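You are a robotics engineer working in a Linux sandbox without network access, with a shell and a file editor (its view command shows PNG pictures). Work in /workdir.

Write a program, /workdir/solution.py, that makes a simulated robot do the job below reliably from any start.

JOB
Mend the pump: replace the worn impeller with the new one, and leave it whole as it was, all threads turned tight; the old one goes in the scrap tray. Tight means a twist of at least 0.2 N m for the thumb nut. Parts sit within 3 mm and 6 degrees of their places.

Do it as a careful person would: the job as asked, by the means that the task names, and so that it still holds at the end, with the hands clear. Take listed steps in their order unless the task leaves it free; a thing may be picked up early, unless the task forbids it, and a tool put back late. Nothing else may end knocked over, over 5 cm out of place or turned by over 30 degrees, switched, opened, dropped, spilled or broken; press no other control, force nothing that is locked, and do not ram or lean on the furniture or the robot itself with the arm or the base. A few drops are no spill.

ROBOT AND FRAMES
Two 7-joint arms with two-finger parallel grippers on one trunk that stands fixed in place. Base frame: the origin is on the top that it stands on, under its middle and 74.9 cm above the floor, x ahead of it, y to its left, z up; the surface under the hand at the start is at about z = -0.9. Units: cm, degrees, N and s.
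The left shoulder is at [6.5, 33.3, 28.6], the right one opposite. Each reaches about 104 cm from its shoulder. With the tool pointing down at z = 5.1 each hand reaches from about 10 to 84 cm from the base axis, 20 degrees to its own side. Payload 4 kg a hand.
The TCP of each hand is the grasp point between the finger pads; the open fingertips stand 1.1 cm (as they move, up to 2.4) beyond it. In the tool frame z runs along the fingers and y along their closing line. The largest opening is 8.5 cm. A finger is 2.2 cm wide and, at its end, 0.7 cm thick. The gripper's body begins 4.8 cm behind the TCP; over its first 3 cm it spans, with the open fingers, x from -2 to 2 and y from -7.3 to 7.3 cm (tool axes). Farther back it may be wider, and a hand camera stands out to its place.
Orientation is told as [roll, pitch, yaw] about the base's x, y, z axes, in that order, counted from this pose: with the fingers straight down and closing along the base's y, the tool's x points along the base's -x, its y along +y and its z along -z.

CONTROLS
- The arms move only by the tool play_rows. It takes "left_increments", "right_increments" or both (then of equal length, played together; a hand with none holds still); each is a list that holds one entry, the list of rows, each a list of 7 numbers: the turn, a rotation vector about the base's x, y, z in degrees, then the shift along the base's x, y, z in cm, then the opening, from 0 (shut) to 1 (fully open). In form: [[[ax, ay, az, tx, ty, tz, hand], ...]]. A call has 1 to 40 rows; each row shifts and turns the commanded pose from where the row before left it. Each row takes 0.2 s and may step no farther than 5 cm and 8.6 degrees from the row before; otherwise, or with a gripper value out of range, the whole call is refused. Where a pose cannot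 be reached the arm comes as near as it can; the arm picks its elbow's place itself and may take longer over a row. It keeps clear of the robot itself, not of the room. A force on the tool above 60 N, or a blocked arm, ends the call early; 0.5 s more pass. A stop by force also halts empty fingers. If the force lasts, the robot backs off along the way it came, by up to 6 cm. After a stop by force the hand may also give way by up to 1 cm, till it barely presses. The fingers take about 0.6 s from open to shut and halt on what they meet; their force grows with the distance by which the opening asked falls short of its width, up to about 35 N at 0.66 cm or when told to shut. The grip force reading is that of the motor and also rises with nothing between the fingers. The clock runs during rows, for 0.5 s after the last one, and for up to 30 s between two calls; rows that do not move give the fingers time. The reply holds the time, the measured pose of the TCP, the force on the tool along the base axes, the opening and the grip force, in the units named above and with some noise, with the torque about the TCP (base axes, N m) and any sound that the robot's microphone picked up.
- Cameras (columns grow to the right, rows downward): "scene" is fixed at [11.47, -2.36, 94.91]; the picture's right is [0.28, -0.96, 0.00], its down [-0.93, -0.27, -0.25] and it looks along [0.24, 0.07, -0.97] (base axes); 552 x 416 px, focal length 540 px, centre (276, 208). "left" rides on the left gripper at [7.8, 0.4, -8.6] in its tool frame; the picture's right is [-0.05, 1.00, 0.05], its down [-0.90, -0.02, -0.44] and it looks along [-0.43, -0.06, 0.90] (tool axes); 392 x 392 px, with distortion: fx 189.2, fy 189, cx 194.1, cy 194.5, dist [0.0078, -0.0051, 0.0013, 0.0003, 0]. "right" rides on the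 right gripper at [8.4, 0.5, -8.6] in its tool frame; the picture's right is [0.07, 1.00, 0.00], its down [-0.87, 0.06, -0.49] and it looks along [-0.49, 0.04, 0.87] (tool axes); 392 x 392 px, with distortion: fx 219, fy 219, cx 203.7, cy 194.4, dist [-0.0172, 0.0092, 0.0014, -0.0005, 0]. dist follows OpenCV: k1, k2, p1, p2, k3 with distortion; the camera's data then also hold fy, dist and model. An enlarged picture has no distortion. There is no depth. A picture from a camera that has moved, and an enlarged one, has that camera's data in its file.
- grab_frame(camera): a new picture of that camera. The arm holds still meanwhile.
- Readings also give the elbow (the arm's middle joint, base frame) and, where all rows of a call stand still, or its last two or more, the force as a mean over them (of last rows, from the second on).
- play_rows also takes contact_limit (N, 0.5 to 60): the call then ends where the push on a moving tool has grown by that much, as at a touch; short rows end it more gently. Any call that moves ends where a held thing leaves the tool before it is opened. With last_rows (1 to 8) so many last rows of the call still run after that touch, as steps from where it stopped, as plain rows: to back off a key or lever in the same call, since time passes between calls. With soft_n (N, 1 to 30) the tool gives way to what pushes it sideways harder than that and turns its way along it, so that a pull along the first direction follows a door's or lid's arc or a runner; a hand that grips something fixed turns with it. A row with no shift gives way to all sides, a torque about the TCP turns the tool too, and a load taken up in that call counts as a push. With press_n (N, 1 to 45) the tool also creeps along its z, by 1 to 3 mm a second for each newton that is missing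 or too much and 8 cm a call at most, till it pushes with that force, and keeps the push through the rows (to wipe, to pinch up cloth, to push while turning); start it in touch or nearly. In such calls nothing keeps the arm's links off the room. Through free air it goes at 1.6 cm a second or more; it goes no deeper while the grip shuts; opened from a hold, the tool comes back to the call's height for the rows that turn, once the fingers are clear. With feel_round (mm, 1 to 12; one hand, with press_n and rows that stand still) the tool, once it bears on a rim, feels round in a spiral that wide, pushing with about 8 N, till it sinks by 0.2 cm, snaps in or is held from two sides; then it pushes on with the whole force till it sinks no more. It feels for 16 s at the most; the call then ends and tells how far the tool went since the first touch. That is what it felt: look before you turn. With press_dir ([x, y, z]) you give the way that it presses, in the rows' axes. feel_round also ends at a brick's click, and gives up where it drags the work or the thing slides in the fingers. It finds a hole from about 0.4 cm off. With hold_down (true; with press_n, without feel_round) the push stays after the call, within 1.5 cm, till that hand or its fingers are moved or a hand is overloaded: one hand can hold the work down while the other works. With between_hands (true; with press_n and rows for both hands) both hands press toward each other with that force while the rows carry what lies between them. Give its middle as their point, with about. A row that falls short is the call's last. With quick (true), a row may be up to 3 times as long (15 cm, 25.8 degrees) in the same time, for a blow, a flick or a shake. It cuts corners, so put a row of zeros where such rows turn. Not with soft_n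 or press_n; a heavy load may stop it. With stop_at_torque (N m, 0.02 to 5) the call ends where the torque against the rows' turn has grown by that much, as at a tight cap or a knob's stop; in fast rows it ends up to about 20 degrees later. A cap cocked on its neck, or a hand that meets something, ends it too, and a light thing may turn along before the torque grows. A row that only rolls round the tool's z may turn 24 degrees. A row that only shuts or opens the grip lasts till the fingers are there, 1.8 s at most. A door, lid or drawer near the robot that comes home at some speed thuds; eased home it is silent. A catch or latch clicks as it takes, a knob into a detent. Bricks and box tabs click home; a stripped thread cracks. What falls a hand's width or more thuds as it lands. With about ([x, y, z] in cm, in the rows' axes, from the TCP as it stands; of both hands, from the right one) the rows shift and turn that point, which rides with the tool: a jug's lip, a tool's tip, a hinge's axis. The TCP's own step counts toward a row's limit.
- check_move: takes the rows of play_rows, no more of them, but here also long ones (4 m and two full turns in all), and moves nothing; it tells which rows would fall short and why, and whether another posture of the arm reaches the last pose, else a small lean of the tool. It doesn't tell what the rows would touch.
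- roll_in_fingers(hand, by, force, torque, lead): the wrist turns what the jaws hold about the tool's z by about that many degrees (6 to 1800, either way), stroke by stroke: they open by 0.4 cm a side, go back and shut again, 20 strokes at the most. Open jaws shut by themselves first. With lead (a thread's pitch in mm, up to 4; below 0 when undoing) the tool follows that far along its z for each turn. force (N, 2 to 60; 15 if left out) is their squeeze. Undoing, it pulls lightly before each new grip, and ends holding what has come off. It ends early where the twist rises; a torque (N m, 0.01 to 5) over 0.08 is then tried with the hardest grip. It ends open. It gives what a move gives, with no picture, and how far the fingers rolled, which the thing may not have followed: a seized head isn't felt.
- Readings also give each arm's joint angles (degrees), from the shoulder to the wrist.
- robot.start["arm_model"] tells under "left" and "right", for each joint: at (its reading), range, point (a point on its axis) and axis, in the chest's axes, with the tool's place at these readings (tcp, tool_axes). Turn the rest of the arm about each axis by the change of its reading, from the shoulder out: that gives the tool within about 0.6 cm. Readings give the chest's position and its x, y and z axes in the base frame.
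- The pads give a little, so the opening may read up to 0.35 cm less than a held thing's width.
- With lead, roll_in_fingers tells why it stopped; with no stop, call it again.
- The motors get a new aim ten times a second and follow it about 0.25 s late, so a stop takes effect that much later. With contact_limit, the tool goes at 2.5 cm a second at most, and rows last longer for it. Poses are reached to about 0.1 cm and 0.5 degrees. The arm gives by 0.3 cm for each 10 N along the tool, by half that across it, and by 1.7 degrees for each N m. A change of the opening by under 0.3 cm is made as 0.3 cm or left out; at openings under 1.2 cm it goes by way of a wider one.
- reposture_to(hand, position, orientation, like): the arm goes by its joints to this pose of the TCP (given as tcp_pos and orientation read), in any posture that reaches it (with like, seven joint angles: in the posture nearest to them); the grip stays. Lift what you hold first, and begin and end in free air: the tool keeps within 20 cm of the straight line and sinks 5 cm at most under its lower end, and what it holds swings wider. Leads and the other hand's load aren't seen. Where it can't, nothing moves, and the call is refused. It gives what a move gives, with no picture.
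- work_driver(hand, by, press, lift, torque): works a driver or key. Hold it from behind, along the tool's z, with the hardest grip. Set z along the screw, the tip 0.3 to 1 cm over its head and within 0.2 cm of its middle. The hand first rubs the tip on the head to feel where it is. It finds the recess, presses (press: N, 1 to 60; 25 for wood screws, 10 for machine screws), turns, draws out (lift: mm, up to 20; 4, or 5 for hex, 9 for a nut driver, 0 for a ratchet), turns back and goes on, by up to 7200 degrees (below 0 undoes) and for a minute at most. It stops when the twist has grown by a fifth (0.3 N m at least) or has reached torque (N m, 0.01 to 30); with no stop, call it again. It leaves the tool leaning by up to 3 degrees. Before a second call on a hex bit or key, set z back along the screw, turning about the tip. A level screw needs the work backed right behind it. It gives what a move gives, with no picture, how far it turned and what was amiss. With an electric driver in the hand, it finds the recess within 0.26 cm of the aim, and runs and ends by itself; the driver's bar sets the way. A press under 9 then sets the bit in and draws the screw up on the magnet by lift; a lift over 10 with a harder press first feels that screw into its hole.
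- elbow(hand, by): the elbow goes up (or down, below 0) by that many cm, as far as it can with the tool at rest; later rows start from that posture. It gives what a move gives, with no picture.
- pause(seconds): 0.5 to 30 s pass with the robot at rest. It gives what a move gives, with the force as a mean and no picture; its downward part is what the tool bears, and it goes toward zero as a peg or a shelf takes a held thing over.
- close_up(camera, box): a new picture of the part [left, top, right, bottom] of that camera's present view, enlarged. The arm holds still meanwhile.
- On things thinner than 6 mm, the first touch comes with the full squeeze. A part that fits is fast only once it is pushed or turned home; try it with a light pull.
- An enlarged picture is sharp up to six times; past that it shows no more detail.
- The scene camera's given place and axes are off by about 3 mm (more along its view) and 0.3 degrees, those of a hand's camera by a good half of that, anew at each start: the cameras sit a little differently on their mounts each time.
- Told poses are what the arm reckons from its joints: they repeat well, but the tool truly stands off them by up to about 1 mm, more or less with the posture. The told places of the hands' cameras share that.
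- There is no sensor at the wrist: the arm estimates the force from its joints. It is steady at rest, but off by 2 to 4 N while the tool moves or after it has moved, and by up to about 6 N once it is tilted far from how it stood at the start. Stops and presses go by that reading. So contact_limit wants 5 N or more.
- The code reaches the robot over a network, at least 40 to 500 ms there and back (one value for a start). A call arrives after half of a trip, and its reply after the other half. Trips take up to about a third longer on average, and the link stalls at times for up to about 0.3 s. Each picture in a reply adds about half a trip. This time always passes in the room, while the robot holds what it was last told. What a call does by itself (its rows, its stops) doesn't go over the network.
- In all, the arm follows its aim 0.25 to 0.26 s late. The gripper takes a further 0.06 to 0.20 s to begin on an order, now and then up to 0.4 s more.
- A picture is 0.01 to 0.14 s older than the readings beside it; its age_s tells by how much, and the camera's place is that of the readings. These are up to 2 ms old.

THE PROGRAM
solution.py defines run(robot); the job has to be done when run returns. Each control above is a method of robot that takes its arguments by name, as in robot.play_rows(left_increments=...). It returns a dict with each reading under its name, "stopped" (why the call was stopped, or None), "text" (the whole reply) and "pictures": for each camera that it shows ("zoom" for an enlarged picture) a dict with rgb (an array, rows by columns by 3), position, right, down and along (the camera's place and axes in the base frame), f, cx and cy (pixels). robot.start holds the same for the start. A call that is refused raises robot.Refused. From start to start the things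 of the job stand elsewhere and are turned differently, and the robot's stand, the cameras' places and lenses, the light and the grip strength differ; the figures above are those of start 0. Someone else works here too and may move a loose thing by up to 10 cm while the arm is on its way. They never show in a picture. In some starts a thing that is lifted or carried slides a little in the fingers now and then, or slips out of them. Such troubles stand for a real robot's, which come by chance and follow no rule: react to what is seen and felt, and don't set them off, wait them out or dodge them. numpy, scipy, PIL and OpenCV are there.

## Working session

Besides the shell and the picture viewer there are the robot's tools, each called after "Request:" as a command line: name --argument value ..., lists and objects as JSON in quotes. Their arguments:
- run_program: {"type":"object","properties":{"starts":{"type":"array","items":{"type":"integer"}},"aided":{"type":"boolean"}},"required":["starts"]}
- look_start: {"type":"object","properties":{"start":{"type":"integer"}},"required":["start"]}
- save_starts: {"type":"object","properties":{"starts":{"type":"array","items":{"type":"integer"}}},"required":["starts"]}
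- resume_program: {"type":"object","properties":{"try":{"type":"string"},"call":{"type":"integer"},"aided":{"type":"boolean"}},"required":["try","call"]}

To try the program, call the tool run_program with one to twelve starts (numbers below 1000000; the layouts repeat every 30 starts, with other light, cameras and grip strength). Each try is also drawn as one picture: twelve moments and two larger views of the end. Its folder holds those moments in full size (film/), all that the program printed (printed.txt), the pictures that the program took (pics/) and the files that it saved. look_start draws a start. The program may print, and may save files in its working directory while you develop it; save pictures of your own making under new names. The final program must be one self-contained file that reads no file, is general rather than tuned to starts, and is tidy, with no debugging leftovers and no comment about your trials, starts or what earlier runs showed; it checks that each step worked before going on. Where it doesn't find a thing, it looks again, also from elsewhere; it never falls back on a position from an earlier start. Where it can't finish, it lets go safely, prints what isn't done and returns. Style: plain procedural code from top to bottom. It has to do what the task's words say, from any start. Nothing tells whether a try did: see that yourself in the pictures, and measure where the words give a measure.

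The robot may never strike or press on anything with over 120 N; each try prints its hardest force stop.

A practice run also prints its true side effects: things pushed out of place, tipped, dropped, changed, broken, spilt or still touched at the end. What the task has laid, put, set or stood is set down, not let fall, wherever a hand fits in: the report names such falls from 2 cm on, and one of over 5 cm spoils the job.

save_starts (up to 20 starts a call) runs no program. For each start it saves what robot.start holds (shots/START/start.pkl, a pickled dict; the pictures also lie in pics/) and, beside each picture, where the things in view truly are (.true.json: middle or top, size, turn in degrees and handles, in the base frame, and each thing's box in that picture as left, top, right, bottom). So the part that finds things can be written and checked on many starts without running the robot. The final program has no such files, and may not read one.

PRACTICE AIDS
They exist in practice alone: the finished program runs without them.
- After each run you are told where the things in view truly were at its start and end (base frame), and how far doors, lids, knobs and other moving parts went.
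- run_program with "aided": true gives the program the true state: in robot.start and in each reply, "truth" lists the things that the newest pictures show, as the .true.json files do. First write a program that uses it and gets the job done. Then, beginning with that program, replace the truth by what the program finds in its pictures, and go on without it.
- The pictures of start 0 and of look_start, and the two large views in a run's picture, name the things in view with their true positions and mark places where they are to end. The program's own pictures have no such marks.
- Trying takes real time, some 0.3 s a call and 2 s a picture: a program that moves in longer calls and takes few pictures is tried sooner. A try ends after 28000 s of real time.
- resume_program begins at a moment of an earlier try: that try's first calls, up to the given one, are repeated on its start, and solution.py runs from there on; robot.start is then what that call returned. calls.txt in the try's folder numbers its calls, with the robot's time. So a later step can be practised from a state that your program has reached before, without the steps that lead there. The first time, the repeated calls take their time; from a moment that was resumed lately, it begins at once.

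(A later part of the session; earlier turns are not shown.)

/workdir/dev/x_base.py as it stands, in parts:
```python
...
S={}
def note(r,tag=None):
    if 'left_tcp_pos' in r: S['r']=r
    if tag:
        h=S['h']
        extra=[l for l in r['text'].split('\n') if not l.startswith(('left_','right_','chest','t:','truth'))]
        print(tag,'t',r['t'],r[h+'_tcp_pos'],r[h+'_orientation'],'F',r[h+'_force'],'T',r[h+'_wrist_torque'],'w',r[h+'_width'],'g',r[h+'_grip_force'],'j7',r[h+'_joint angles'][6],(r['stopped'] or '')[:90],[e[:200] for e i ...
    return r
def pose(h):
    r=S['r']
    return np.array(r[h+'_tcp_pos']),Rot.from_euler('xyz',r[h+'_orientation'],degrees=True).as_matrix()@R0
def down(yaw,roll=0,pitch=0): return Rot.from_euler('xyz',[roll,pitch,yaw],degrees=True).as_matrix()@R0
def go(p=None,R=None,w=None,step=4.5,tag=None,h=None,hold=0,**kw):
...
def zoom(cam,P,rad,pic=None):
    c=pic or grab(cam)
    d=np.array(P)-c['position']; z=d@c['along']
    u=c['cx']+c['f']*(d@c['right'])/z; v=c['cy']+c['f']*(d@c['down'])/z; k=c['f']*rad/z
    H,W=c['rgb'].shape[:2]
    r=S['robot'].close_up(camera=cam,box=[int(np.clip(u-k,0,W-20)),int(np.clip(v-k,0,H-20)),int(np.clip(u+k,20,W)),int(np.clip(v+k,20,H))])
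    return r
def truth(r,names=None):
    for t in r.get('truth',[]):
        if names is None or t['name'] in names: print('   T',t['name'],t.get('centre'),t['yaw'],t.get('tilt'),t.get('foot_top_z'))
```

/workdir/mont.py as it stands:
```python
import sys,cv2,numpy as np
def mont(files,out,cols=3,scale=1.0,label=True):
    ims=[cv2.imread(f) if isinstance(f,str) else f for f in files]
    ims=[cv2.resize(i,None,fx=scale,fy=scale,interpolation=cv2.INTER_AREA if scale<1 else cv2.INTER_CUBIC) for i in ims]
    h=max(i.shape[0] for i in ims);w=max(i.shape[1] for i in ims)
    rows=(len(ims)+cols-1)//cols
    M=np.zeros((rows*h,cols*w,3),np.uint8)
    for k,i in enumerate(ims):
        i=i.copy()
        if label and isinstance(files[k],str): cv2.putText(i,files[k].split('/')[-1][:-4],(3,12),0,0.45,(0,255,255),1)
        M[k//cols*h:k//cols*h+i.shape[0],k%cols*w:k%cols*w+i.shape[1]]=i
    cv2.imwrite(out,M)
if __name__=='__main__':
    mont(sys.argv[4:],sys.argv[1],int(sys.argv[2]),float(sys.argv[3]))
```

View /workdir/v.png

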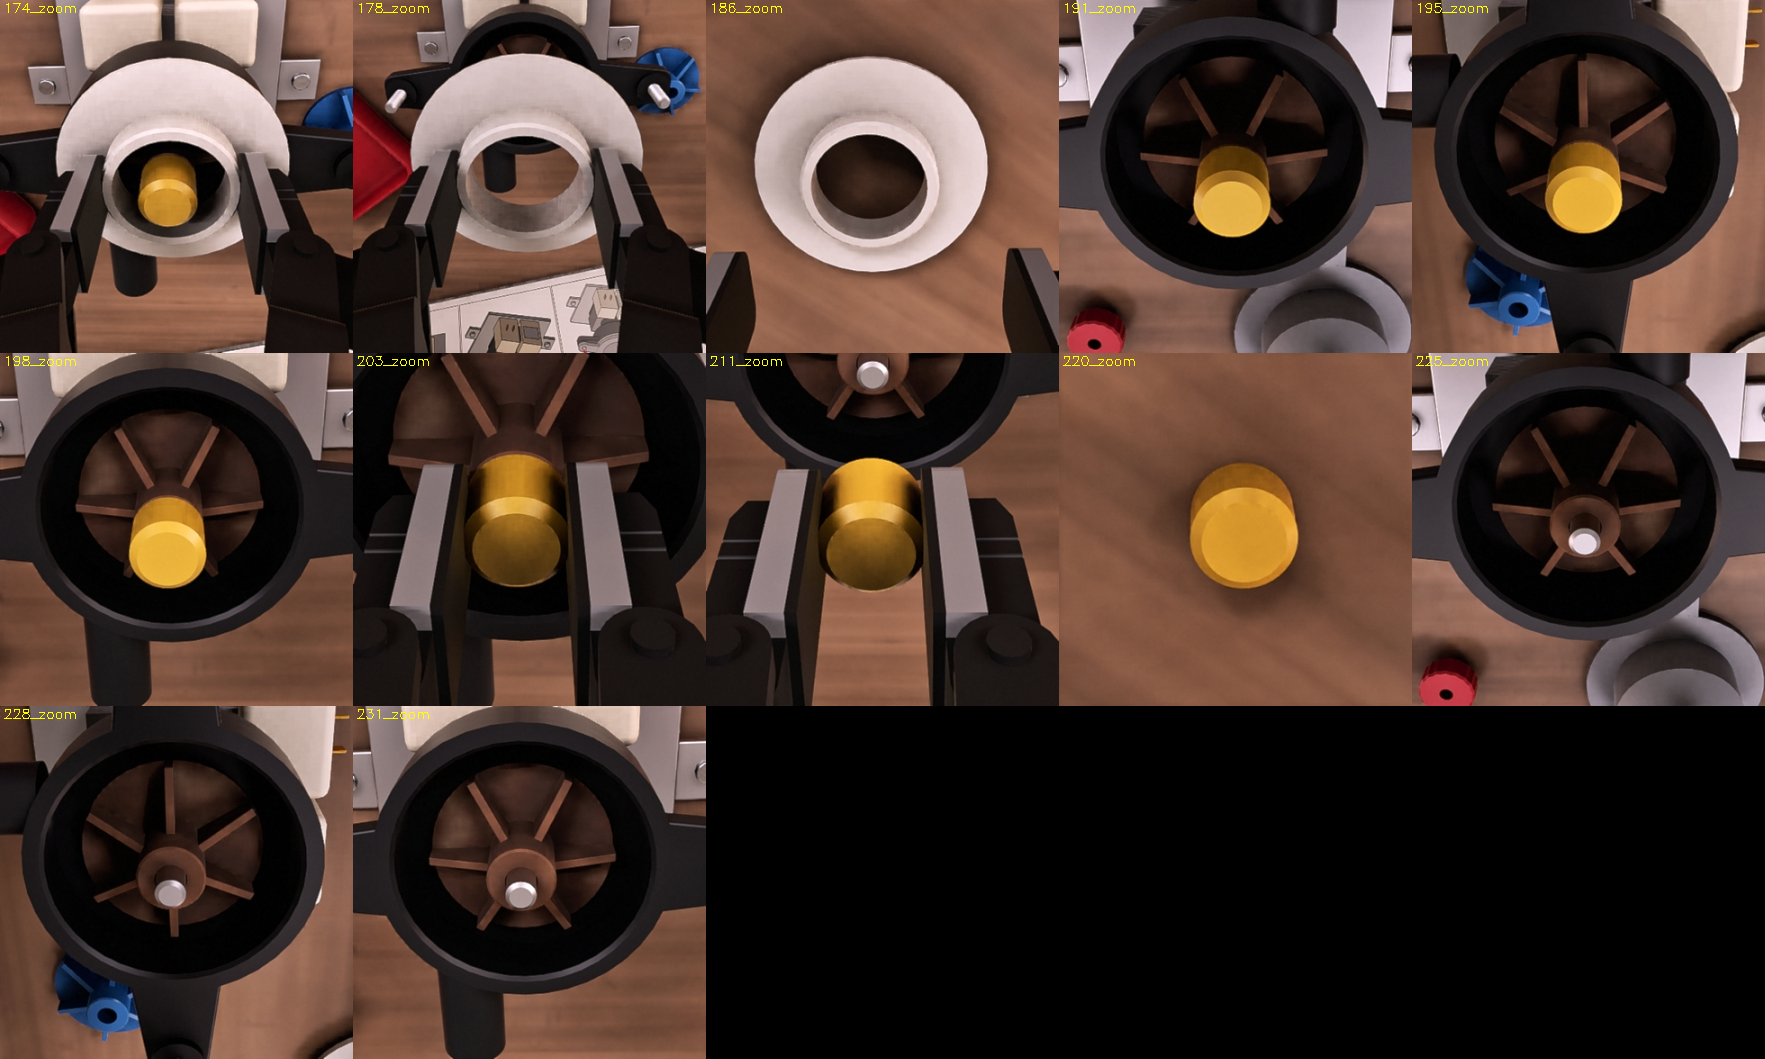

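```bash
cd /workdir
cat > dev/x1.py <<'E'
def run(robot):
    S['robot']=robot; S['h']='left'; note(robot.pause(seconds=0.5)); S['wleft']=3
    C=np.array([33.12,5.8,0]); Z=np.array([0,0,1.])
    def fine(p,R=None):
        for k in range(2): r=go(p,R,hold=1)
        return r
    go(C+13*Z,down(-8)); fine(C+12*Z,down(-8)); go(C+9.7*Z,step=0.4,contact_limit=8,tag='dn'); go(w=0,hold=2,tag='grip worn')
    zoom('left',C+7*Z,4)
    go(C+13*Z,step=0.3,contact_limit=30,tag='lift'); go(C+17*Z); truth(zoom('left',C+14*Z,4),['worn impeller'])
    go([38.2,-11.3,17]); go([38.2,-11.3,5]); go([38.2,-11.3,2],step=0.2,contact_limit=6,tag='place worn'); go(w=3.5,hold=2); go([38.2,-11.3,17]); zoom('left',[38.2,-11.3,0],8)
    for y in (-8,82,172):
        go(C+14*Z,down(y),w=8.5); r=zoom('left',C+8*Z,8)
    I=np.array([37.4,15,0])
    go(I+15*Z,down(220),w=3.2); zoom('left',I,4); zoom('right',I+21*Z,12); fine(I+6*Z,down(220)); zoom('left',I,3.5)
    go(I+2.95*Z,step=0.4,contact_limit=8,tag='dn'); go(w=0,hold=2,tag='grip new'); go(I+17*Z); truth(zoom('left',I+14*Z,4),['impeller'])
    go(C+17*Z,down(170)); fine(C+13.5*Z,down(170)); truth(zoom('left',C+10*Z,4),['impeller'])
    go(C+9.4*Z,step=0.2,contact_limit=8,tag='insert'); truth(zoom('left',C+7*Z,4),['impeller'])
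    go(w=3.2,hold=2); go(C+14*Z); truth(zoom('left',C+7*Z,4.5),['impeller']); go(C+25*Z)
    go([35,35,38],down(90))
    S['h']='right'; S['wright']=3.2
    P=np.array([16.9,19.3,0])
    go([25,0,25],down(-90)); go(P+15*Z,down(-120),tag='over'); fine(P+5*Z,down(-120)); go(P+1.8*Z,step=0.4,contact_limit=8,tag='dn'); go(w=0,hold=2,tag='grip cap'); go(P+17*Z)
    go(C+17*Z); fine(C+12.5*Z,down(-120)); truth(zoom('right',C+10*Z,3),['retaining cap'])
    go(C+10.5*Z,step=0.15,contact_limit=6,tag='touch')
    for k in range(6): go(pose('right')[0]-0.2*Z,hold=2,tag='push')
    truth(zoom('right',C+9*Z,3),['retaining cap'])
E
cat dev/x_base.py dev/x1.py > solution.py
```

```text
(no output)
```

Request:
resume_program --try "010_start0" --call 203 --aided true

```text
start 0: the program ran to its end; ended at 502 s after 77 calls; force stops 0; side effects: wr retainer is still touched; picture: runs/011_start0/film.png
truly, at the start (base frame, cm): impeller middle [37.4, 15.0, 0.2], turned 132.0 degrees; inlet ring middle [33.1, 5.8, 7.9], turned -98.0 degrees; pump cover middle [33.1, 5.8, 10.6], turned -98.0 degrees; retaining cap middle [33.1, 5.8, 8.9], turned -98.0 degrees; thumb nut middle [34.0, 12.1, 9.1], turned -164.0 degrees; thumb nut middle [32.2, -0.5, 9.1], turned -168.0 degrees; worn impeller middle [33.1, 5.8, 6.9], turned -98.0 degrees; scrap top [38.2, -11.3, -0.5], turned 29.0 degrees; scrap tray middle [38.2, -11.3, 0.5], turned 29.0 degrees; travel wash tube middle [60.2, -28.5, 6.1], turned 70.0 degrees; leaflet middle [64.8, 5.7, 11.5], turned -81.0 degrees
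truly, at the end (base frame, cm): impeller middle [33.1, 5.8, 7.1], turned 82.0 degrees; inlet ring middle [26.1, 22.8, 0.1], turned -61.0 degrees; pump cover middle [20.0, 4.1, 1.9], turned -8.0 degrees; retaining cap middle [33.1, 5.8, 9.0], turned -64.0 degrees; thumb nut middle [22.0, 14.0, -0.2], turned 146.0 degrees; thumb nut middle [22.0, -4.9, -0.2], turned 114.0 degrees; worn impeller middle [38.2, -11.2, 0.6], turned -98.0 degrees; scrap top [38.3, -11.3, -0.5], turned 29.0 degrees; scrap tray middle [38.3, -11.3, 0.5], turned 29.0 degrees; leaflet middle [64.8, 5.7, 11.5], turned -81.0 degrees; brush heads box middle [48.6, 41.2, 4.6], turned -144.0 degrees; travel wash tube middle [60.2, -28.5, 6.1], turned 70.0 degrees
18, 0.2, 0.12] w 1.75 g 34.9 j7 83.3  []
lift t 433.0 [33.18, 5.9, 13.12] [-0.2, -0.1, -7.8] F [-0.4, 0.5, -2.7] T [-0.23, -0.12, -0.08] w 1.75 g 35.4 j7 86.5  []
   T worn impeller [33.1, 5.9, 14.2] -98.0 0 [13.1, 15.3]
place worn t 439.5 [38.25, -11.3, 3.33] [0.0, -0.2, -7.8] F [-0.1, 1.1, 1.7] T [-0.21, 0.1, 0.11] w 1.75 g 34.9 j7 90.0 stopped in row 11 (left hand): the force on the tool changed by as much as was asked; the  []
dn t 457.6 [37.35, 14.99, 2.9] [-0.1, 0.3, -140.1] F [1.2, 0.4, 1.2] T [-0.14, 0.26, 0.01] w 3.18 g 0.1 j7 -92.5  []
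grip new t 459.2 [37.36, 15.0, 2.91] [-0.3, -0.1, -140.1] F [1.4, 0.9, 0.8] T [-0.18, 0.3, 0.05] w 1.75 g 34.9 j7 -91.9  []
   T impeller [37.4, 15.2, 14.3] 132.0 0 [13.1, 15.4]
   T impeller [33.2, 5.9, 10.8] 82.0 0 [9.6, 11.9]
insert t 466.9 [33.1, 5.75, 12.58] [0.0, 0.0, 169.7] F [-0.6, 0.4, 2.1] T [-0.22, 0.51, 0.04] w 1.75 g 34.7 j7 -58.0 stopped in row 8 (left hand): the force on the tool changed by as much as was asked; the c []
   T impeller [33.1, 5.8, 9.8] 82.0 1 [8.7, 11.0]
   T impeller [33.2, 5.8, 9.8] 82.0 2 [8.6, 11.0]
over t 479.2 [16.89, 19.22, 15.12] [-0.3, 0.3, -119.8] F [0.3, 0.0, -1.4] T [-0.1, -0.03, 0.03] w 3.15 g 0.1 j7 12.5  []
dn t 484.5 [17.0, 19.2, 1.8] [0.0, 0.1, -120.3] F [0.0, -0.4, 0.5] T [0.05, 0.07, 0.12] w 3.15 g 0.1 j7 16.4  []
grip cap t 486.1 [16.96, 19.21, 1.8] [0.0, 0.1, -120.3] F [0.0, -0.2, 0.9] T [0.04, 0.07, 0.1] w 1.71 g 34.4 j7 16.3  []
   T retaining cap [33.2, 5.9, 10.6] -64.0 0 [9.8, 11.3]
touch t 494.8 [33.11, 5.85, 11.48] [-0.1, 0.0, -119.9] F [-0.4, 0.9, 2.7] T [-0.14, 0.0, 0.01] w 1.71 g 35.0 j7 38.9 stopped in row 9 (right hand): the force on the tool changed by as much as was asked; the  []
push t 495.9 [33.1, 5.85, 11.48] [-0.1, 0.1, -119.9] F [0.4, 1.1, 4.9] T [-0.18, 0.01, -0.01] w 1.71 g 34.9 j7 39.0  []
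push t 497.1 [33.1, 5.85, 11.48] [-0.1, 0.1, -119.9] F [-0.3, 0.1, 8.9] T [-0.19, 0.03, 0.02] w 1.71 g 34.8 j7 39.0  []
push t 498.3 [33.1, 5.85, 11.47] [-0.1, 0.2, -119.9] F [-1.3, -0.6, 12.8] T [-0.22, 0.03, -0.01] w 1.71 g 35.1 j7 39.0  []
push t 499.5 [33.1, 5.84, 11.46] [-0.1, 0.2, -119.9] F [-2.2, -1.7, 16.7] T [-0.25, 0.04, 0.01] w 1.71 g 34.4 j7 39.1  []
push t 500.6 [33.09, 5.82, 11.43] [-0.3, 0.1, -119.9] F [-4.4, -3.5, 21.0] T [-0.29, 0.13, 0.0] w 1.71 g 34.9 j7 39.2  []
push t 501.8 [33.09, 5.81, 10.94] [-0.2, 0.1, -119.8] F [-3.3, -3.3, 15.4] T [-0.03, 0.02, 0.07] w 1.71 g 34.4 j7 39.5  []
   T retaining cap [33.1, 5.8, 9.0] -64.0 0 [8.2, 9.7]
```

```bash
cd /workdir; tail -1 runs/011_start0/calls.txt; python3 mont.py v.png 6 0.8 $(ls runs/011_start0/pics/*zoom*.png | tail -n +2)
```

```text
280 502.0 s close_up
```

View /workdir/v.png

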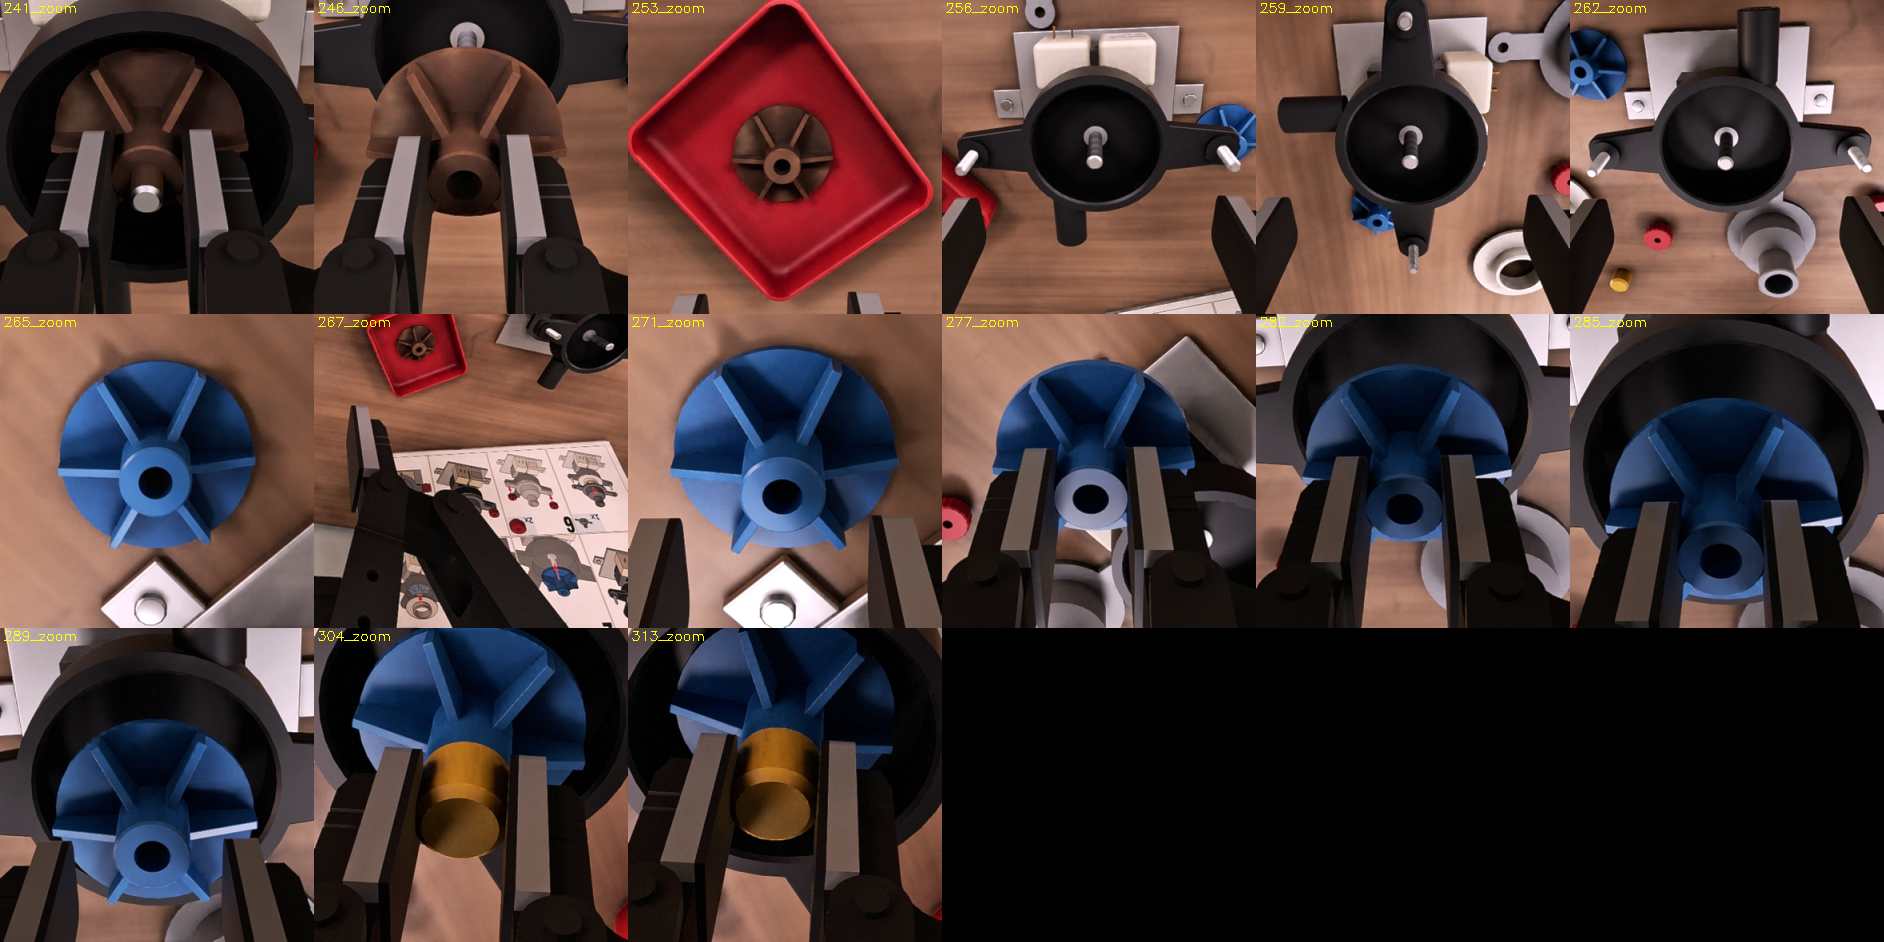

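```bash
cd /workdir && grep -n " 46[2-7]\." runs/011_start0/calls.txt | tr '\n' ';'; head -3 runs/011_start0/printed.txt; cat > dev/x1.py <<'E'
def run(robot):
    S['robot']=robot; S['h']='left'; note(robot.pause(seconds=0.5),'s'); S['wleft']=0
    C=np.array([33.12,5.8,0]); Z=np.array([0,0,1.])
    def fine(p,R=None):
        for k in range(2): r=go(p,R,hold=1)
        return r
    for off in ([0,0,0],[0.25,0,0]):
        fine(C+off+13.1*Z,down(170))
        r=note(robot.play_rows(left_increments=[[[0]*7]*10],press_n=10,feel_round=4),'feel'); print(r['text'].split('\n')[-1][:400])
        truth(robot.grab_frame(camera='left'),['impeller'])
        for k in range(12):
            r=go(pose('left')[0]-0.3*Z,hold=2); print(r['left_tcp_pos'],r['left_force'])
            if r['left_force'][2]>25: break
        truth(robot.grab_frame(camera='left'),['impeller'])
        for k in range(4):
            r=go(pose('left')[0]+0.5*Z,hold=2); print('up',r['left_tcp_pos'],r['left_force'])
        go(C+13.5*Z,step=0.3,contact_limit=30)
E
cat dev/x_base.py dev/x1.py > solution.py
```

```text
246:246 462.5 s play_rows;247:247 463.5 s play_rows;248:248 464.5 s play_rows;249:249 464.6 s grab_frame;250:250 464.7 s close_up;251:251 466.9 s play_rows;252:252 467.0 s grab_frame;253:253 467.1 s close_up;dn t 428.2 [33.12, 5.72, 9.64] [-0.2, -0.1, -7.8] F [0.3, 0.1, 1.4] T [-0.06, 0.19, 0.13] w 3.01 g 0.1 j7 83.3  []
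grip worn t 429.8 [33.12, 5.72, 9.65] [-0.2, -0.1, -7.8] F [0.6, 0.0, 1.2] T [-0.18, 0.2, 0.12] w 1.75 g 34.9 j7 83.3  []
lift t 433.0 [33.18, 5.9, 13.12] [-0.2, -0.1, -7.8] F [-0.4, 0.5, -2.7] T [-0.23, -0.12, -0.08] w 1.75 g 35.4 j7 86.5  []
```

Request:
resume_program --try "011_start0" --call 250 --aided true

```text
start 0: the program ran to its end; ended at 520 s after 43 calls; force stops 0; side effects: wr impeller is still touched; wr retainer was dropped, not set down; picture: runs/012_start0/film.png
truly, at the start (base frame, cm): impeller middle [37.4, 15.0, 0.2], turned 132.0 degrees; inlet ring middle [33.1, 5.8, 7.9], turned -98.0 degrees; pump cover middle [33.1, 5.8, 10.6], turned -98.0 degrees; retaining cap middle [33.1, 5.8, 8.9], turned -98.0 degrees; thumb nut middle [34.0, 12.1, 9.1], turned -164.0 degrees; thumb nut middle [32.2, -0.5, 9.1], turned -168.0 degrees; worn impeller middle [33.1, 5.8, 6.9], turned -98.0 degrees; scrap top [38.2, -11.3, -0.5], turned 29.0 degrees; scrap tray middle [38.2, -11.3, 0.5], turned 29.0 degrees; travel wash tube middle [60.2, -28.5, 6.1], turned 70.0 degrees; leaflet middle [64.8, 5.7, 11.5], turned -81.0 degrees
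truly, at the end (base frame, cm): impeller middle [33.2, 5.8, 11.3], turned 82.0 degrees; inlet ring middle [26.1, 22.8, 0.1], turned -61.0 degrees; pump cover middle [20.0, 4.1, 1.9], turned -8.0 degrees; retaining cap middle [16.9, 19.3, -0.2], turned -64.0 degrees; thumb nut middle [22.0, 14.0, -0.2], turned 146.0 degrees; thumb nut middle [22.0, -4.9, -0.2], turned 114.0 degrees; worn impeller middle [38.2, -11.2, 0.6], turned -98.0 degrees; scrap top [38.3, -11.3, -0.5], turned 29.0 degrees; scrap tray middle [38.3, -11.3, 0.5], turned 29.0 degrees; leaflet middle [64.8, 5.7, 11.5], turned -81.0 degrees; travel wash tube middle [60.2, -28.5, 6.1], turned 70.0 degrees
s t 465.8 [33.18, 5.8, 13.48] [0.0, 0.1, 169.8] F [0.4, 2.0, 1.0] T [-0.35, 0.11, 0.01] w 1.75 g 35.1 j7 -57.4  []
feel t 471.2 [33.1, 5.74, 11.86] [0.3, -0.4, 170.2] F [0.5, 1.2, 1.8] T [-0.46, 0.04, -0.09] w 1.75 g 35.0 j7 -58.3 stopped in row 10 (left hand): it sank and bears again, or is held from two sides; the com ['the left tool went since the first touch: [0.02, 0.01, -0.7]']
stopped in row 10 (left hand): it sank and bears again, or is held from two sides; the commanded pose is now the measured one
   T impeller [33.1, 5.8, 9.1] 82.0 1 [8.0, 10.3]
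[33.1, 5.74, 11.86] [-0.7, 2.5, 7.3]
[33.09, 5.74, 11.8] [-1.6, 3.4, 12.7]
[33.09, 5.71, 11.49] [-2.1, 3.4, 13.0]
[33.07, 5.71, 11.19] [-2.1, 4.5, 12.4]
[33.08, 5.71, 10.89] [-1.5, 4.3, 12.2]
[33.06, 5.72, 10.56] [-1.8, 4.2, 12.1]
[33.06, 5.7, 10.3] [-1.6, 4.8, 11.5]
[33.07, 5.71, 9.97] [-1.2, 4.6, 11.6]
[33.07, 5.69, 9.67] [-1.2, 2.8, 11.4]
[33.06, 5.69, 9.66] [-2.3, 3.9, 18.0]
[33.06, 5.68, 9.65] [-3.4, 5.2, 25.1]
   T impeller [33.1, 5.8, 6.9] 82.0 1 [5.8, 8.1]
up [33.06, 5.68, 9.65] [-1.3, 2.9, 13.1]
up [33.07, 5.69, 9.66] [0.9, 0.8, 1.3]
up [33.04, 5.76, 9.91] [1.3, 1.4, -6.9]
up [33.06, 5.76, 10.44] [0.9, 1.6, -7.7]
feel t 499.3 [33.09, 5.82, 11.88] [1.1, 0.3, 169.6] F [0.5, 1.0, 2.1] T [-0.3, 0.09, 0.03] w 1.75 g 34.9 j7 -56.8 stopped in row 10 (left hand): it sank and bears again, or is held from two sides; the com ['the left tool went since the first touch: [-0.36, 0.01, -0.87]']
stopped in row 10 (left hand): it sank and bears again, or is held from two sides; the commanded pose is now the measured one
   T impeller [33.1, 5.8, 9.2] 82.0 2 [7.9, 10.4]
[33.08, 5.81, 11.88] [-0.8, 2.5, 9.2]
[33.07, 5.81, 11.72] [-1.2, 3.1, 12.1]
[33.05, 5.8, 11.41] [-0.6, 3.9, 11.5]
[33.06, 5.79, 11.14] [-0.8, 3.9, 11.8]
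[33.06, 5.76, 10.83] [-0.5, 3.5, 12.3]
[33.07, 5.78, 10.5] [-0.7, 2.4, 11.9]
[33.04, 5.78, 10.21] [0.0, 2.8, 11.8]
[33.04, 5.76, 9.94] [0.8, 3.1, 11.9]
[33.04, 5.75, 9.67] [0.3, 3.5, 12.6]
[33.03, 5.75, 9.67] [-0.8, 5.1, 20.9]
[33.03, 5.72, 9.64] [-2.2, 6.0, 27.4]
   T impeller [33.1, 5.8, 6.9] 82.0 1 [5.8, 8.1]
up [33.03, 5.72, 9.64] [0.4, 2.6, 15.5]
up [33.03, 5.73, 9.64] [2.2, -0.6, 4.2]
up [33.01, 5.81, 9.74] [3.1, -1.6, -5.8]
up [33.03, 5.82, 10.16] [1.0, -1.8, -7.6]
```

```bash
cd /workdir && head -8 runs/012_start0/printed.txt
```

```text
s t 465.8 [33.18, 5.8, 13.48] [0.0, 0.1, 169.8] F [0.4, 2.0, 1.0] T [-0.35, 0.11, 0.01] w 1.75 g 35.1 j7 -57.4  []
feel t 471.2 [33.1, 5.74, 11.86] [0.3, -0.4, 170.2] F [0.5, 1.2, 1.8] T [-0.46, 0.04, -0.09] w 1.75 g 35.0 j7 -58.3 stopped in row 10 (left hand): it sank and bears again, or is held from two sides; the com ['the left tool went since the first touch: [0.02, 0.01, -0.7]']
stopped in row 10 (left hand): it sank and bears again, or is held from two sides; the commanded pose is now the measured one
   T impeller [33.1, 5.8, 9.1] 82.0 1 [8.0, 10.3]
[33.1, 5.74, 11.86] [-0.7, 2.5, 7.3]
[33.09, 5.74, 11.8] [-1.6, 3.4, 12.7]
[33.09, 5.71, 11.49] [-2.1, 3.4, 13.0]
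[33.07, 5.71, 11.19] [-2.1, 4.5, 12.4]
```

```bash
cd /workdir
cat > dev/x1.py <<'E'
def run(robot):
    S['robot']=robot; S['h']=h='right'; note(robot.pause(seconds=0.5)); S['wright']=0
    C=np.array([33.12,5.8,0]); Z=np.array([0,0,1.])
    def fine(p,R=None):
        for k in range(2): r=go(p,R,hold=1)
        return r
    def sh(r,t=''): print(t,r[h+'_tcp_pos'],r[h+'_orientation'][2],r[h+'_force'],r[h+'_wrist_torque'][2],r.get('heard',''),(r['stopped'] or '')[28:70]); return r
    for k in range(3): sh(go(pose(h)[0]-0.3*Z,hold=2))
    sh(go(pose(h)[0]+1.0*Z,hold=2)); go(w=3.2,hold=2); go(C+18*Z); truth(zoom(h,C+9*Z,4),['retaining cap','impeller'])
    P=np.array([26.1,22.8,0]); go(P+18*Z,w=6); fine(P+6*Z); go(P+2.4*Z,step=0.4,contact_limit=8); go(w=0,hold=2); go(P+18*Z); go(C+18*Z); fine(C+13*Z)
    sh(go(C+9.8*Z,step=0.2,contact_limit=6),'ring')
    for k in range(3): sh(go(pose(h)[0]-0.3*Z,hold=2))
    go(pose(h)[0]+0.8*Z,hold=2); go(w=6,hold=2); go(C+18*Z); truth(zoom(h,C+9*Z,8),['inlet ring'])
    P=np.array([20,4.1,0]); go(P+18*Z,down(-8),w=5); fine(P+9*Z,down(-8)); go(P+5.1*Z,step=0.4,contact_limit=8); go(w=0,hold=2); go(P+20*Z); go(C+20*Z,down(-98)); fine(C+16.5*Z,down(-98)); zoom(h,C+11*Z,8)
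    sh(go(C+13.4*Z,step=0.2,contact_limit=6),'cover')
    for k in range(3): sh(go(pose(h)[0]-0.3*Z,hold=2))
    go(pose(h)[0]+0.8*Z,hold=2); go(w=5,hold=2); go(C+20*Z); truth(zoom(h,C+9*Z,8),['pump cover'])
    P=np.array([22,-4.9,0]); N=np.array([32.2,-0.5,0]); go(P+20*Z,w=4); fine(P+5*Z); go(P+1.75*Z,step=0.4,contact_limit=8); go(w=0,hold=2); go(P+18*Z); go(N+18*Z,down(-38)); fine(N+13*Z,down(-38)); zoom(h,N+10*Z,3)
    sh(go(N+11*Z,step=0.15,contact_limit=6),'nut'); truth(zoom(h,N+10*Z,3),['thumb nut'])
    w=3.8/8.5
    for k in range(20):
        rows=[[0,0,0,0,0,-0.15,0]]+[[0,0,-12,0,0,0,0]]*10+[[0]*7]*2
        r=sh(note(robot.play_rows(right_increments=[rows],stop_at_torque=0.3)),k)
        if r['stopped']: break
        rows=[[0,0,0,0,0,0.125,0],[0,0,0,0,0,0,w]]+[[0,0,24,0,0,0,w]]*5+[[0]*6+[w]]+[[0]*7]
        r=note(robot.play_rows(right_increments=[rows]))
    sh(go(hold=3)); truth(zoom(h,N+10*Z,3),['thumb nut']); sh(go(w=3.8,hold=3))
E
cat dev/x_base.py dev/x1.py > solution.py
```

```text
(no output)
```

Request:
resume_program --try "011_start0" --call 280 --aided true

```text
start 0: the program ran to its end; ended at 715 s after 100 calls; force stops 0; side effects: the hand isn't clear of wr inlet ring; picture: runs/013_start0/film.png
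truly, at the start (base frame, cm): impeller middle [37.4, 15.0, 0.2], turned 132.0 degrees; inlet ring middle [33.1, 5.8, 7.9], turned -98.0 degrees; pump cover middle [33.1, 5.8, 10.6], turned -98.0 degrees; retaining cap middle [33.1, 5.8, 8.9], turned -98.0 degrees; thumb nut middle [34.0, 12.1, 9.1], turned -164.0 degrees; thumb nut middle [32.2, -0.5, 9.1], turned -168.0 degrees; worn impeller middle [33.1, 5.8, 6.9], turned -98.0 degrees; scrap top [38.2, -11.3, -0.5], turned 29.0 degrees; scrap tray middle [38.2, -11.3, 0.5], turned 29.0 degrees; travel wash tube middle [60.2, -28.5, 6.1], turned 70.0 degrees; leaflet middle [64.8, 5.7, 11.5], turned -81.0 degrees
truly, at the end (base frame, cm): impeller middle [33.1, 5.8, 7.0], turned 82.0 degrees; inlet ring middle [33.1, 5.8, 7.9], turned -61.0 degrees; pump cover middle [33.1, 5.8, 10.6], turned -99.0 degrees; thumb nut middle [22.0, 14.0, -0.2], turned 146.0 degrees; thumb nut middle [32.2, -0.5, 9.0], turned -83.0 degrees; worn impeller middle [38.2, -11.2, 0.6], turned -98.0 degrees; scrap top [38.3, -11.3, -0.5], turned 29.0 degrees; scrap tray middle [38.3, -11.3, 0.5], turned 29.0 degrees; leaflet middle [64.8, 5.7, 11.5], turned -81.0 degrees; brush heads box middle [48.6, 41.2, 4.6], turned -144.0 degrees; travel wash tube middle [60.2, -28.5, 6.1], turned 70.0 degrees
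 [33.11, 5.81, 10.93] -119.8 [-4.6, -4.7, 21.1] 0.06  
 [33.11, 5.81, 10.92] -119.8 [-5.5, -5.7, 25.4] 0.08  
 [33.07, 5.75, 10.81] -119.9 [-6.1, -6.5, 29.6] 0.06 snap 
 [33.07, 5.75, 10.82] -119.8 [-2.0, -1.5, 11.8] 0.05  
   T impeller [33.1, 5.8, 7.0] 82.0 0 [5.9, 8.2]
   T retaining cap [33.1, 5.8, 8.9] -63.0 0 [8.1, 9.6]
ring [33.12, 5.75, 10.34] -119.9 [0.4, -0.5, 1.3] 0.11  d): the force on the tool changed by as mu
 [33.11, 5.8, 10.34] -119.9 [0.1, -0.7, 5.6] 0.01  
 [33.11, 5.8, 10.33] -119.9 [-0.9, -1.7, 13.4] -0.07  
 [33.11, 5.8, 10.32] -119.8 [-2.7, -2.7, 19.2] -0.05  
   T inlet ring [33.1, 5.8, 7.9] -61.0 0 [6.9, 8.9]
cover [33.13, 5.74, 13.78] -97.8 [0.6, 0.2, 1.2] 0.11  d): the force on the tool changed by as mu
 [33.14, 5.76, 13.78] -97.8 [-0.5, -0.5, 7.0] 0.09  
 [33.16, 5.76, 13.78] -97.7 [-1.8, -0.5, 12.7] 0.11  
 [33.17, 5.77, 13.78] -97.7 [-3.1, -1.9, 18.8] 0.14  
   T pump cover [33.1, 5.8, 10.6] -99.0 0 [7.8, 13.5]
nut [32.23, -0.52, 11.36] -38.1 [-0.2, 0.0, 0.7] 0.05  d): the force on the tool changed by as mu
   T thumb nut [22.0, 14.0, -0.2] 146.0 0 [-0.9, 0.6]
   T thumb nut [32.2, -0.5, 9.5] 174.0 0 [8.8, 10.3]
0 [32.18, -0.51, 11.33] -157.9 [-0.2, -3.0, 3.1] 0.12  
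1 [32.25, -0.48, 11.3] -158.1 [3.5, 0.0, 1.7] -0.02  
2 [32.25, -0.48, 11.23] -158.0 [2.3, 1.5, 2.6] -0.02  
3 [32.25, -0.48, 11.24] -158.0 [-1.0, -1.2, 1.9] -0.08  
4 [32.26, -0.49, 11.22] -158.2 [3.2, 0.4, 2.3] -0.11  
5 [32.25, -0.51, 11.17] -158.2 [-1.6, -0.4, 1.6] -0.19  
6 [32.22, -0.49, 11.09] -158.2 [-0.2, 0.4, 2.9] -0.07  
7 [32.25, -0.49, 11.09] -158.1 [3.2, 1.4, 1.8] -0.03  
8 [32.26, -0.48, 11.09] -158.0 [1.8, -1.1, 2.9] -0.08  
9 [32.18, -0.52, 11.07] -157.8 [-2.0, -4.1, 5.3] 0.03  
10 [32.15, -0.53, 11.03] -158.2 [0.4, -3.2, 3.1] -0.08  
11 [32.19, -0.53, 11.0] -157.8 [-0.9, -2.7, 3.3] -0.05  
12 [32.26, -0.49, 10.99] -157.9 [0.9, -0.4, 3.7] -0.07  
13 [32.21, -0.51, 10.89] -158.1 [-1.7, -3.1, 2.1] -0.07  
14 [32.22, -0.47, 10.88] -158.0 [0.4, -2.1, 1.8] -0.05  
15 [32.23, -0.49, 10.82] -158.1 [-0.7, -4.1, 4.5] -0.01  
16 [32.19, -0.51, 10.81] -158.1 [1.6, -2.9, 2.1] -0.01  
17 [32.17, -0.45, 10.84] -48.4 [0.6, -1.6, 0.9] -0.25  ): the torque grew by the amount asked; th
 [32.17, -0.45, 10.84] -48.2 [1.8, -0.1, 0.0] -0.02  
   T thumb nut [22.0, 14.0, -0.2] 146.0 0 [-0.9, 0.6]
   T thumb nut [32.2, -0.5, 9.0] -83.0 0 [8.2, 9.7]
 [32.17, -0.45, 10.83] -48.2 [1.0, -0.4, 0.0] -0.06
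```

```bash
cd /workdir && head -12 runs/013_start0/printed.txt; tail -1 runs/013_start0/calls.txt
```

```text
 [33.11, 5.81, 10.93] -119.8 [-4.6, -4.7, 21.1] 0.06  
 [33.11, 5.81, 10.92] -119.8 [-5.5, -5.7, 25.4] 0.08  
 [33.07, 5.75, 10.81] -119.9 [-6.1, -6.5, 29.6] 0.06 snap 
 [33.07, 5.75, 10.82] -119.8 [-2.0, -1.5, 11.8] 0.05  
   T impeller [33.1, 5.8, 7.0] 82.0 0 [5.9, 8.2]
   T retaining cap [33.1, 5.8, 8.9] -63.0 0 [8.1, 9.6]
ring [33.12, 5.75, 10.34] -119.9 [0.4, -0.5, 1.3] 0.11  d): the force on the tool changed by as mu
 [33.11, 5.8, 10.34] -119.9 [0.1, -0.7, 5.6] 0.01  
 [33.11, 5.8, 10.33] -119.9 [-0.9, -1.7, 13.4] -0.07  
 [33.11, 5.8, 10.32] -119.8 [-2.7, -2.7, 19.2] -0.05  
   T inlet ring [33.1, 5.8, 7.9] -61.0 0 [6.9, 8.9]
cover [33.13, 5.74, 13.78] -97.8 [0.6, 0.2, 1.2] 0.11  d): the force on the tool changed by as mu
380 715.3 s play_rows
```

```bash
cd /workdir
cat > dev/x1.py <<'E'
def run(robot):
    S['robot']=robot; S['h']=h='right'; note(robot.pause(seconds=0.5)); S['wright']=0
    def sh(r,t=''): print(t,r[h+'_orientation'][2],r[h+'_wrist_torque'][2],r.get('heard',''),(r['stopped'] or '')[28:70],end=' | '); return r
    def tr():
        print([t['yaw'] for t in robot.grab_frame(camera=h)['truth'] if t['name']=='thumb nut' and t['centre'][2]>5])
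    sh(go(hold=3))
    for k in range(24):
        sh(note(robot.play_rows(right_increments=[[[0,0,-1,0,0,0,0]]*2+[[0]*7]*2])))
        if k%4==3: tr()
    for k in range(20):
        sh(note(robot.play_rows(right_increments=[[[0,0,2,0,0,0,0]]*2+[[0]*7]*2])))
        if k%4==3: tr()
    note(robot.roll_in_fingers(hand=h,by=120,force=30,torque=0.35,lead=0.8),'roll'); tr()
    note(robot.roll_in_fingers(hand=h,by=30,force=30,torque=0.35,lead=0.8),'roll'); tr()
E
cat dev/x_base.py dev/x1.py > solution.py
```

```text
(no output)
```

Request:
resume_program --try "013_start0" --call 380 --aided true

```text
start 0: the program ran to its end; ended at 802 s after 61 calls; force stops 0; side effects: the hand isn't clear of wr inlet ring; picture: runs/014_start0/film.png
truly, at the start (base frame, cm): impeller middle [37.4, 15.0, 0.2], turned 132.0 degrees; inlet ring middle [33.1, 5.8, 7.9], turned -98.0 degrees; pump cover middle [33.1, 5.8, 10.6], turned -98.0 degrees; retaining cap middle [33.1, 5.8, 8.9], turned -98.0 degrees; thumb nut middle [34.0, 12.1, 9.1], turned -164.0 degrees; thumb nut middle [32.2, -0.5, 9.1], turned -168.0 degrees; worn impeller middle [33.1, 5.8, 6.9], turned -98.0 degrees; scrap top [38.2, -11.3, -0.5], turned 29.0 degrees; scrap tray middle [38.2, -11.3, 0.5], turned 29.0 degrees; travel wash tube middle [60.2, -28.5, 6.1], turned 70.0 degrees; leaflet middle [64.8, 5.7, 11.5], turned -81.0 degrees
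truly, at the end (base frame, cm): inlet ring middle [33.1, 5.8, 7.9], turned -61.0 degrees; pump cover middle [33.1, 5.8, 10.6], turned -98.0 degrees; thumb nut middle [22.0, 14.0, -0.2], turned 146.0 degrees; thumb nut middle [32.2, -0.5, 9.0], turned -120.0 degrees; worn impeller middle [38.2, -11.2, 0.6], turned -98.0 degrees; scrap top [38.3, -11.3, -0.5], turned 29.0 degrees; scrap tray middle [38.3, -11.3, 0.5], turned 29.0 degrees; leaflet middle [64.8, 5.7, 11.5], turned -81.0 degrees; brush heads box middle [48.6, 41.2, 4.6], turned -144.0 degrees; travel wash tube middle [60.2, -28.5, 6.1], turned 70.0 degrees
 -48.1 0.06   |  -50.1 0.13   |  -52.0 0.16   |  -53.8 0.1   |  -55.9 0.22   | [-91.0]
 -57.9 0.07   |  -59.8 0.25   |  -61.7 0.25   |  -63.8 0.14   | [-98.0]
 -65.8 0.26   |  -67.7 0.22   |  -69.7 0.13   |  -71.8 0.09   | [-102.0]
 -73.8 0.17   |  -75.8 0.29   |  -77.8 -0.04   |  -80.1 -0.14   | [-103.0]
 -82.2 0.02   |  -84.1 0.2   |  -85.9 0.18   |  -88.0 -0.04   | [-104.0]
 -90.0 0.25   |  -91.8 0.09   |  -93.6 0.24   |  -95.5 0.46   | [-107.0]
 -93.0 -0.2   |  -88.8 -0.21   |  -84.7 -0.25   |  -80.8 -0.26   | [-97.0]
 -76.7 -0.32   |  -72.4 -0.09   |  -68.7 -0.19   |  -64.3 -0.23   | [-81.0]
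 -60.5 -0.08   |  -56.5 -0.07   |  -52.5 -0.15   |  -48.5 -0.15   | [-66.0]
 -44.3 -0.06   |  -40.3 -0.05   |  -36.4 0.01   |  -32.4 -0.08   | [-49.0]
 -28.5 -0.07   |  -24.4 -0.11   |  -20.4 0.02   |  -16.3 -0.09   | [-33.0]
roll t 790.1 [32.24, -0.47, 10.8] [0.0, 0.0, -136.5] F [-0.1, 0.2, 0.6] T [0.12, -0.11, 0.0] w 3.71 g 0.1 j7 45.0  ['fingers rolled: 120.0', 'strokes: 2']
[-120.0]
roll t 802.0 [32.21, -0.48, 10.78] [0.0, -0.1, -138.6] F [-0.2, 0.1, -0.3] T [0.01, -0.12, -0.03] w 3.64 g 0.1 j7 43.2 the twist at the wrist rose to the torque asked for ['fingers rolled: 0.0', 'strokes: 2']
[-120.0]
```

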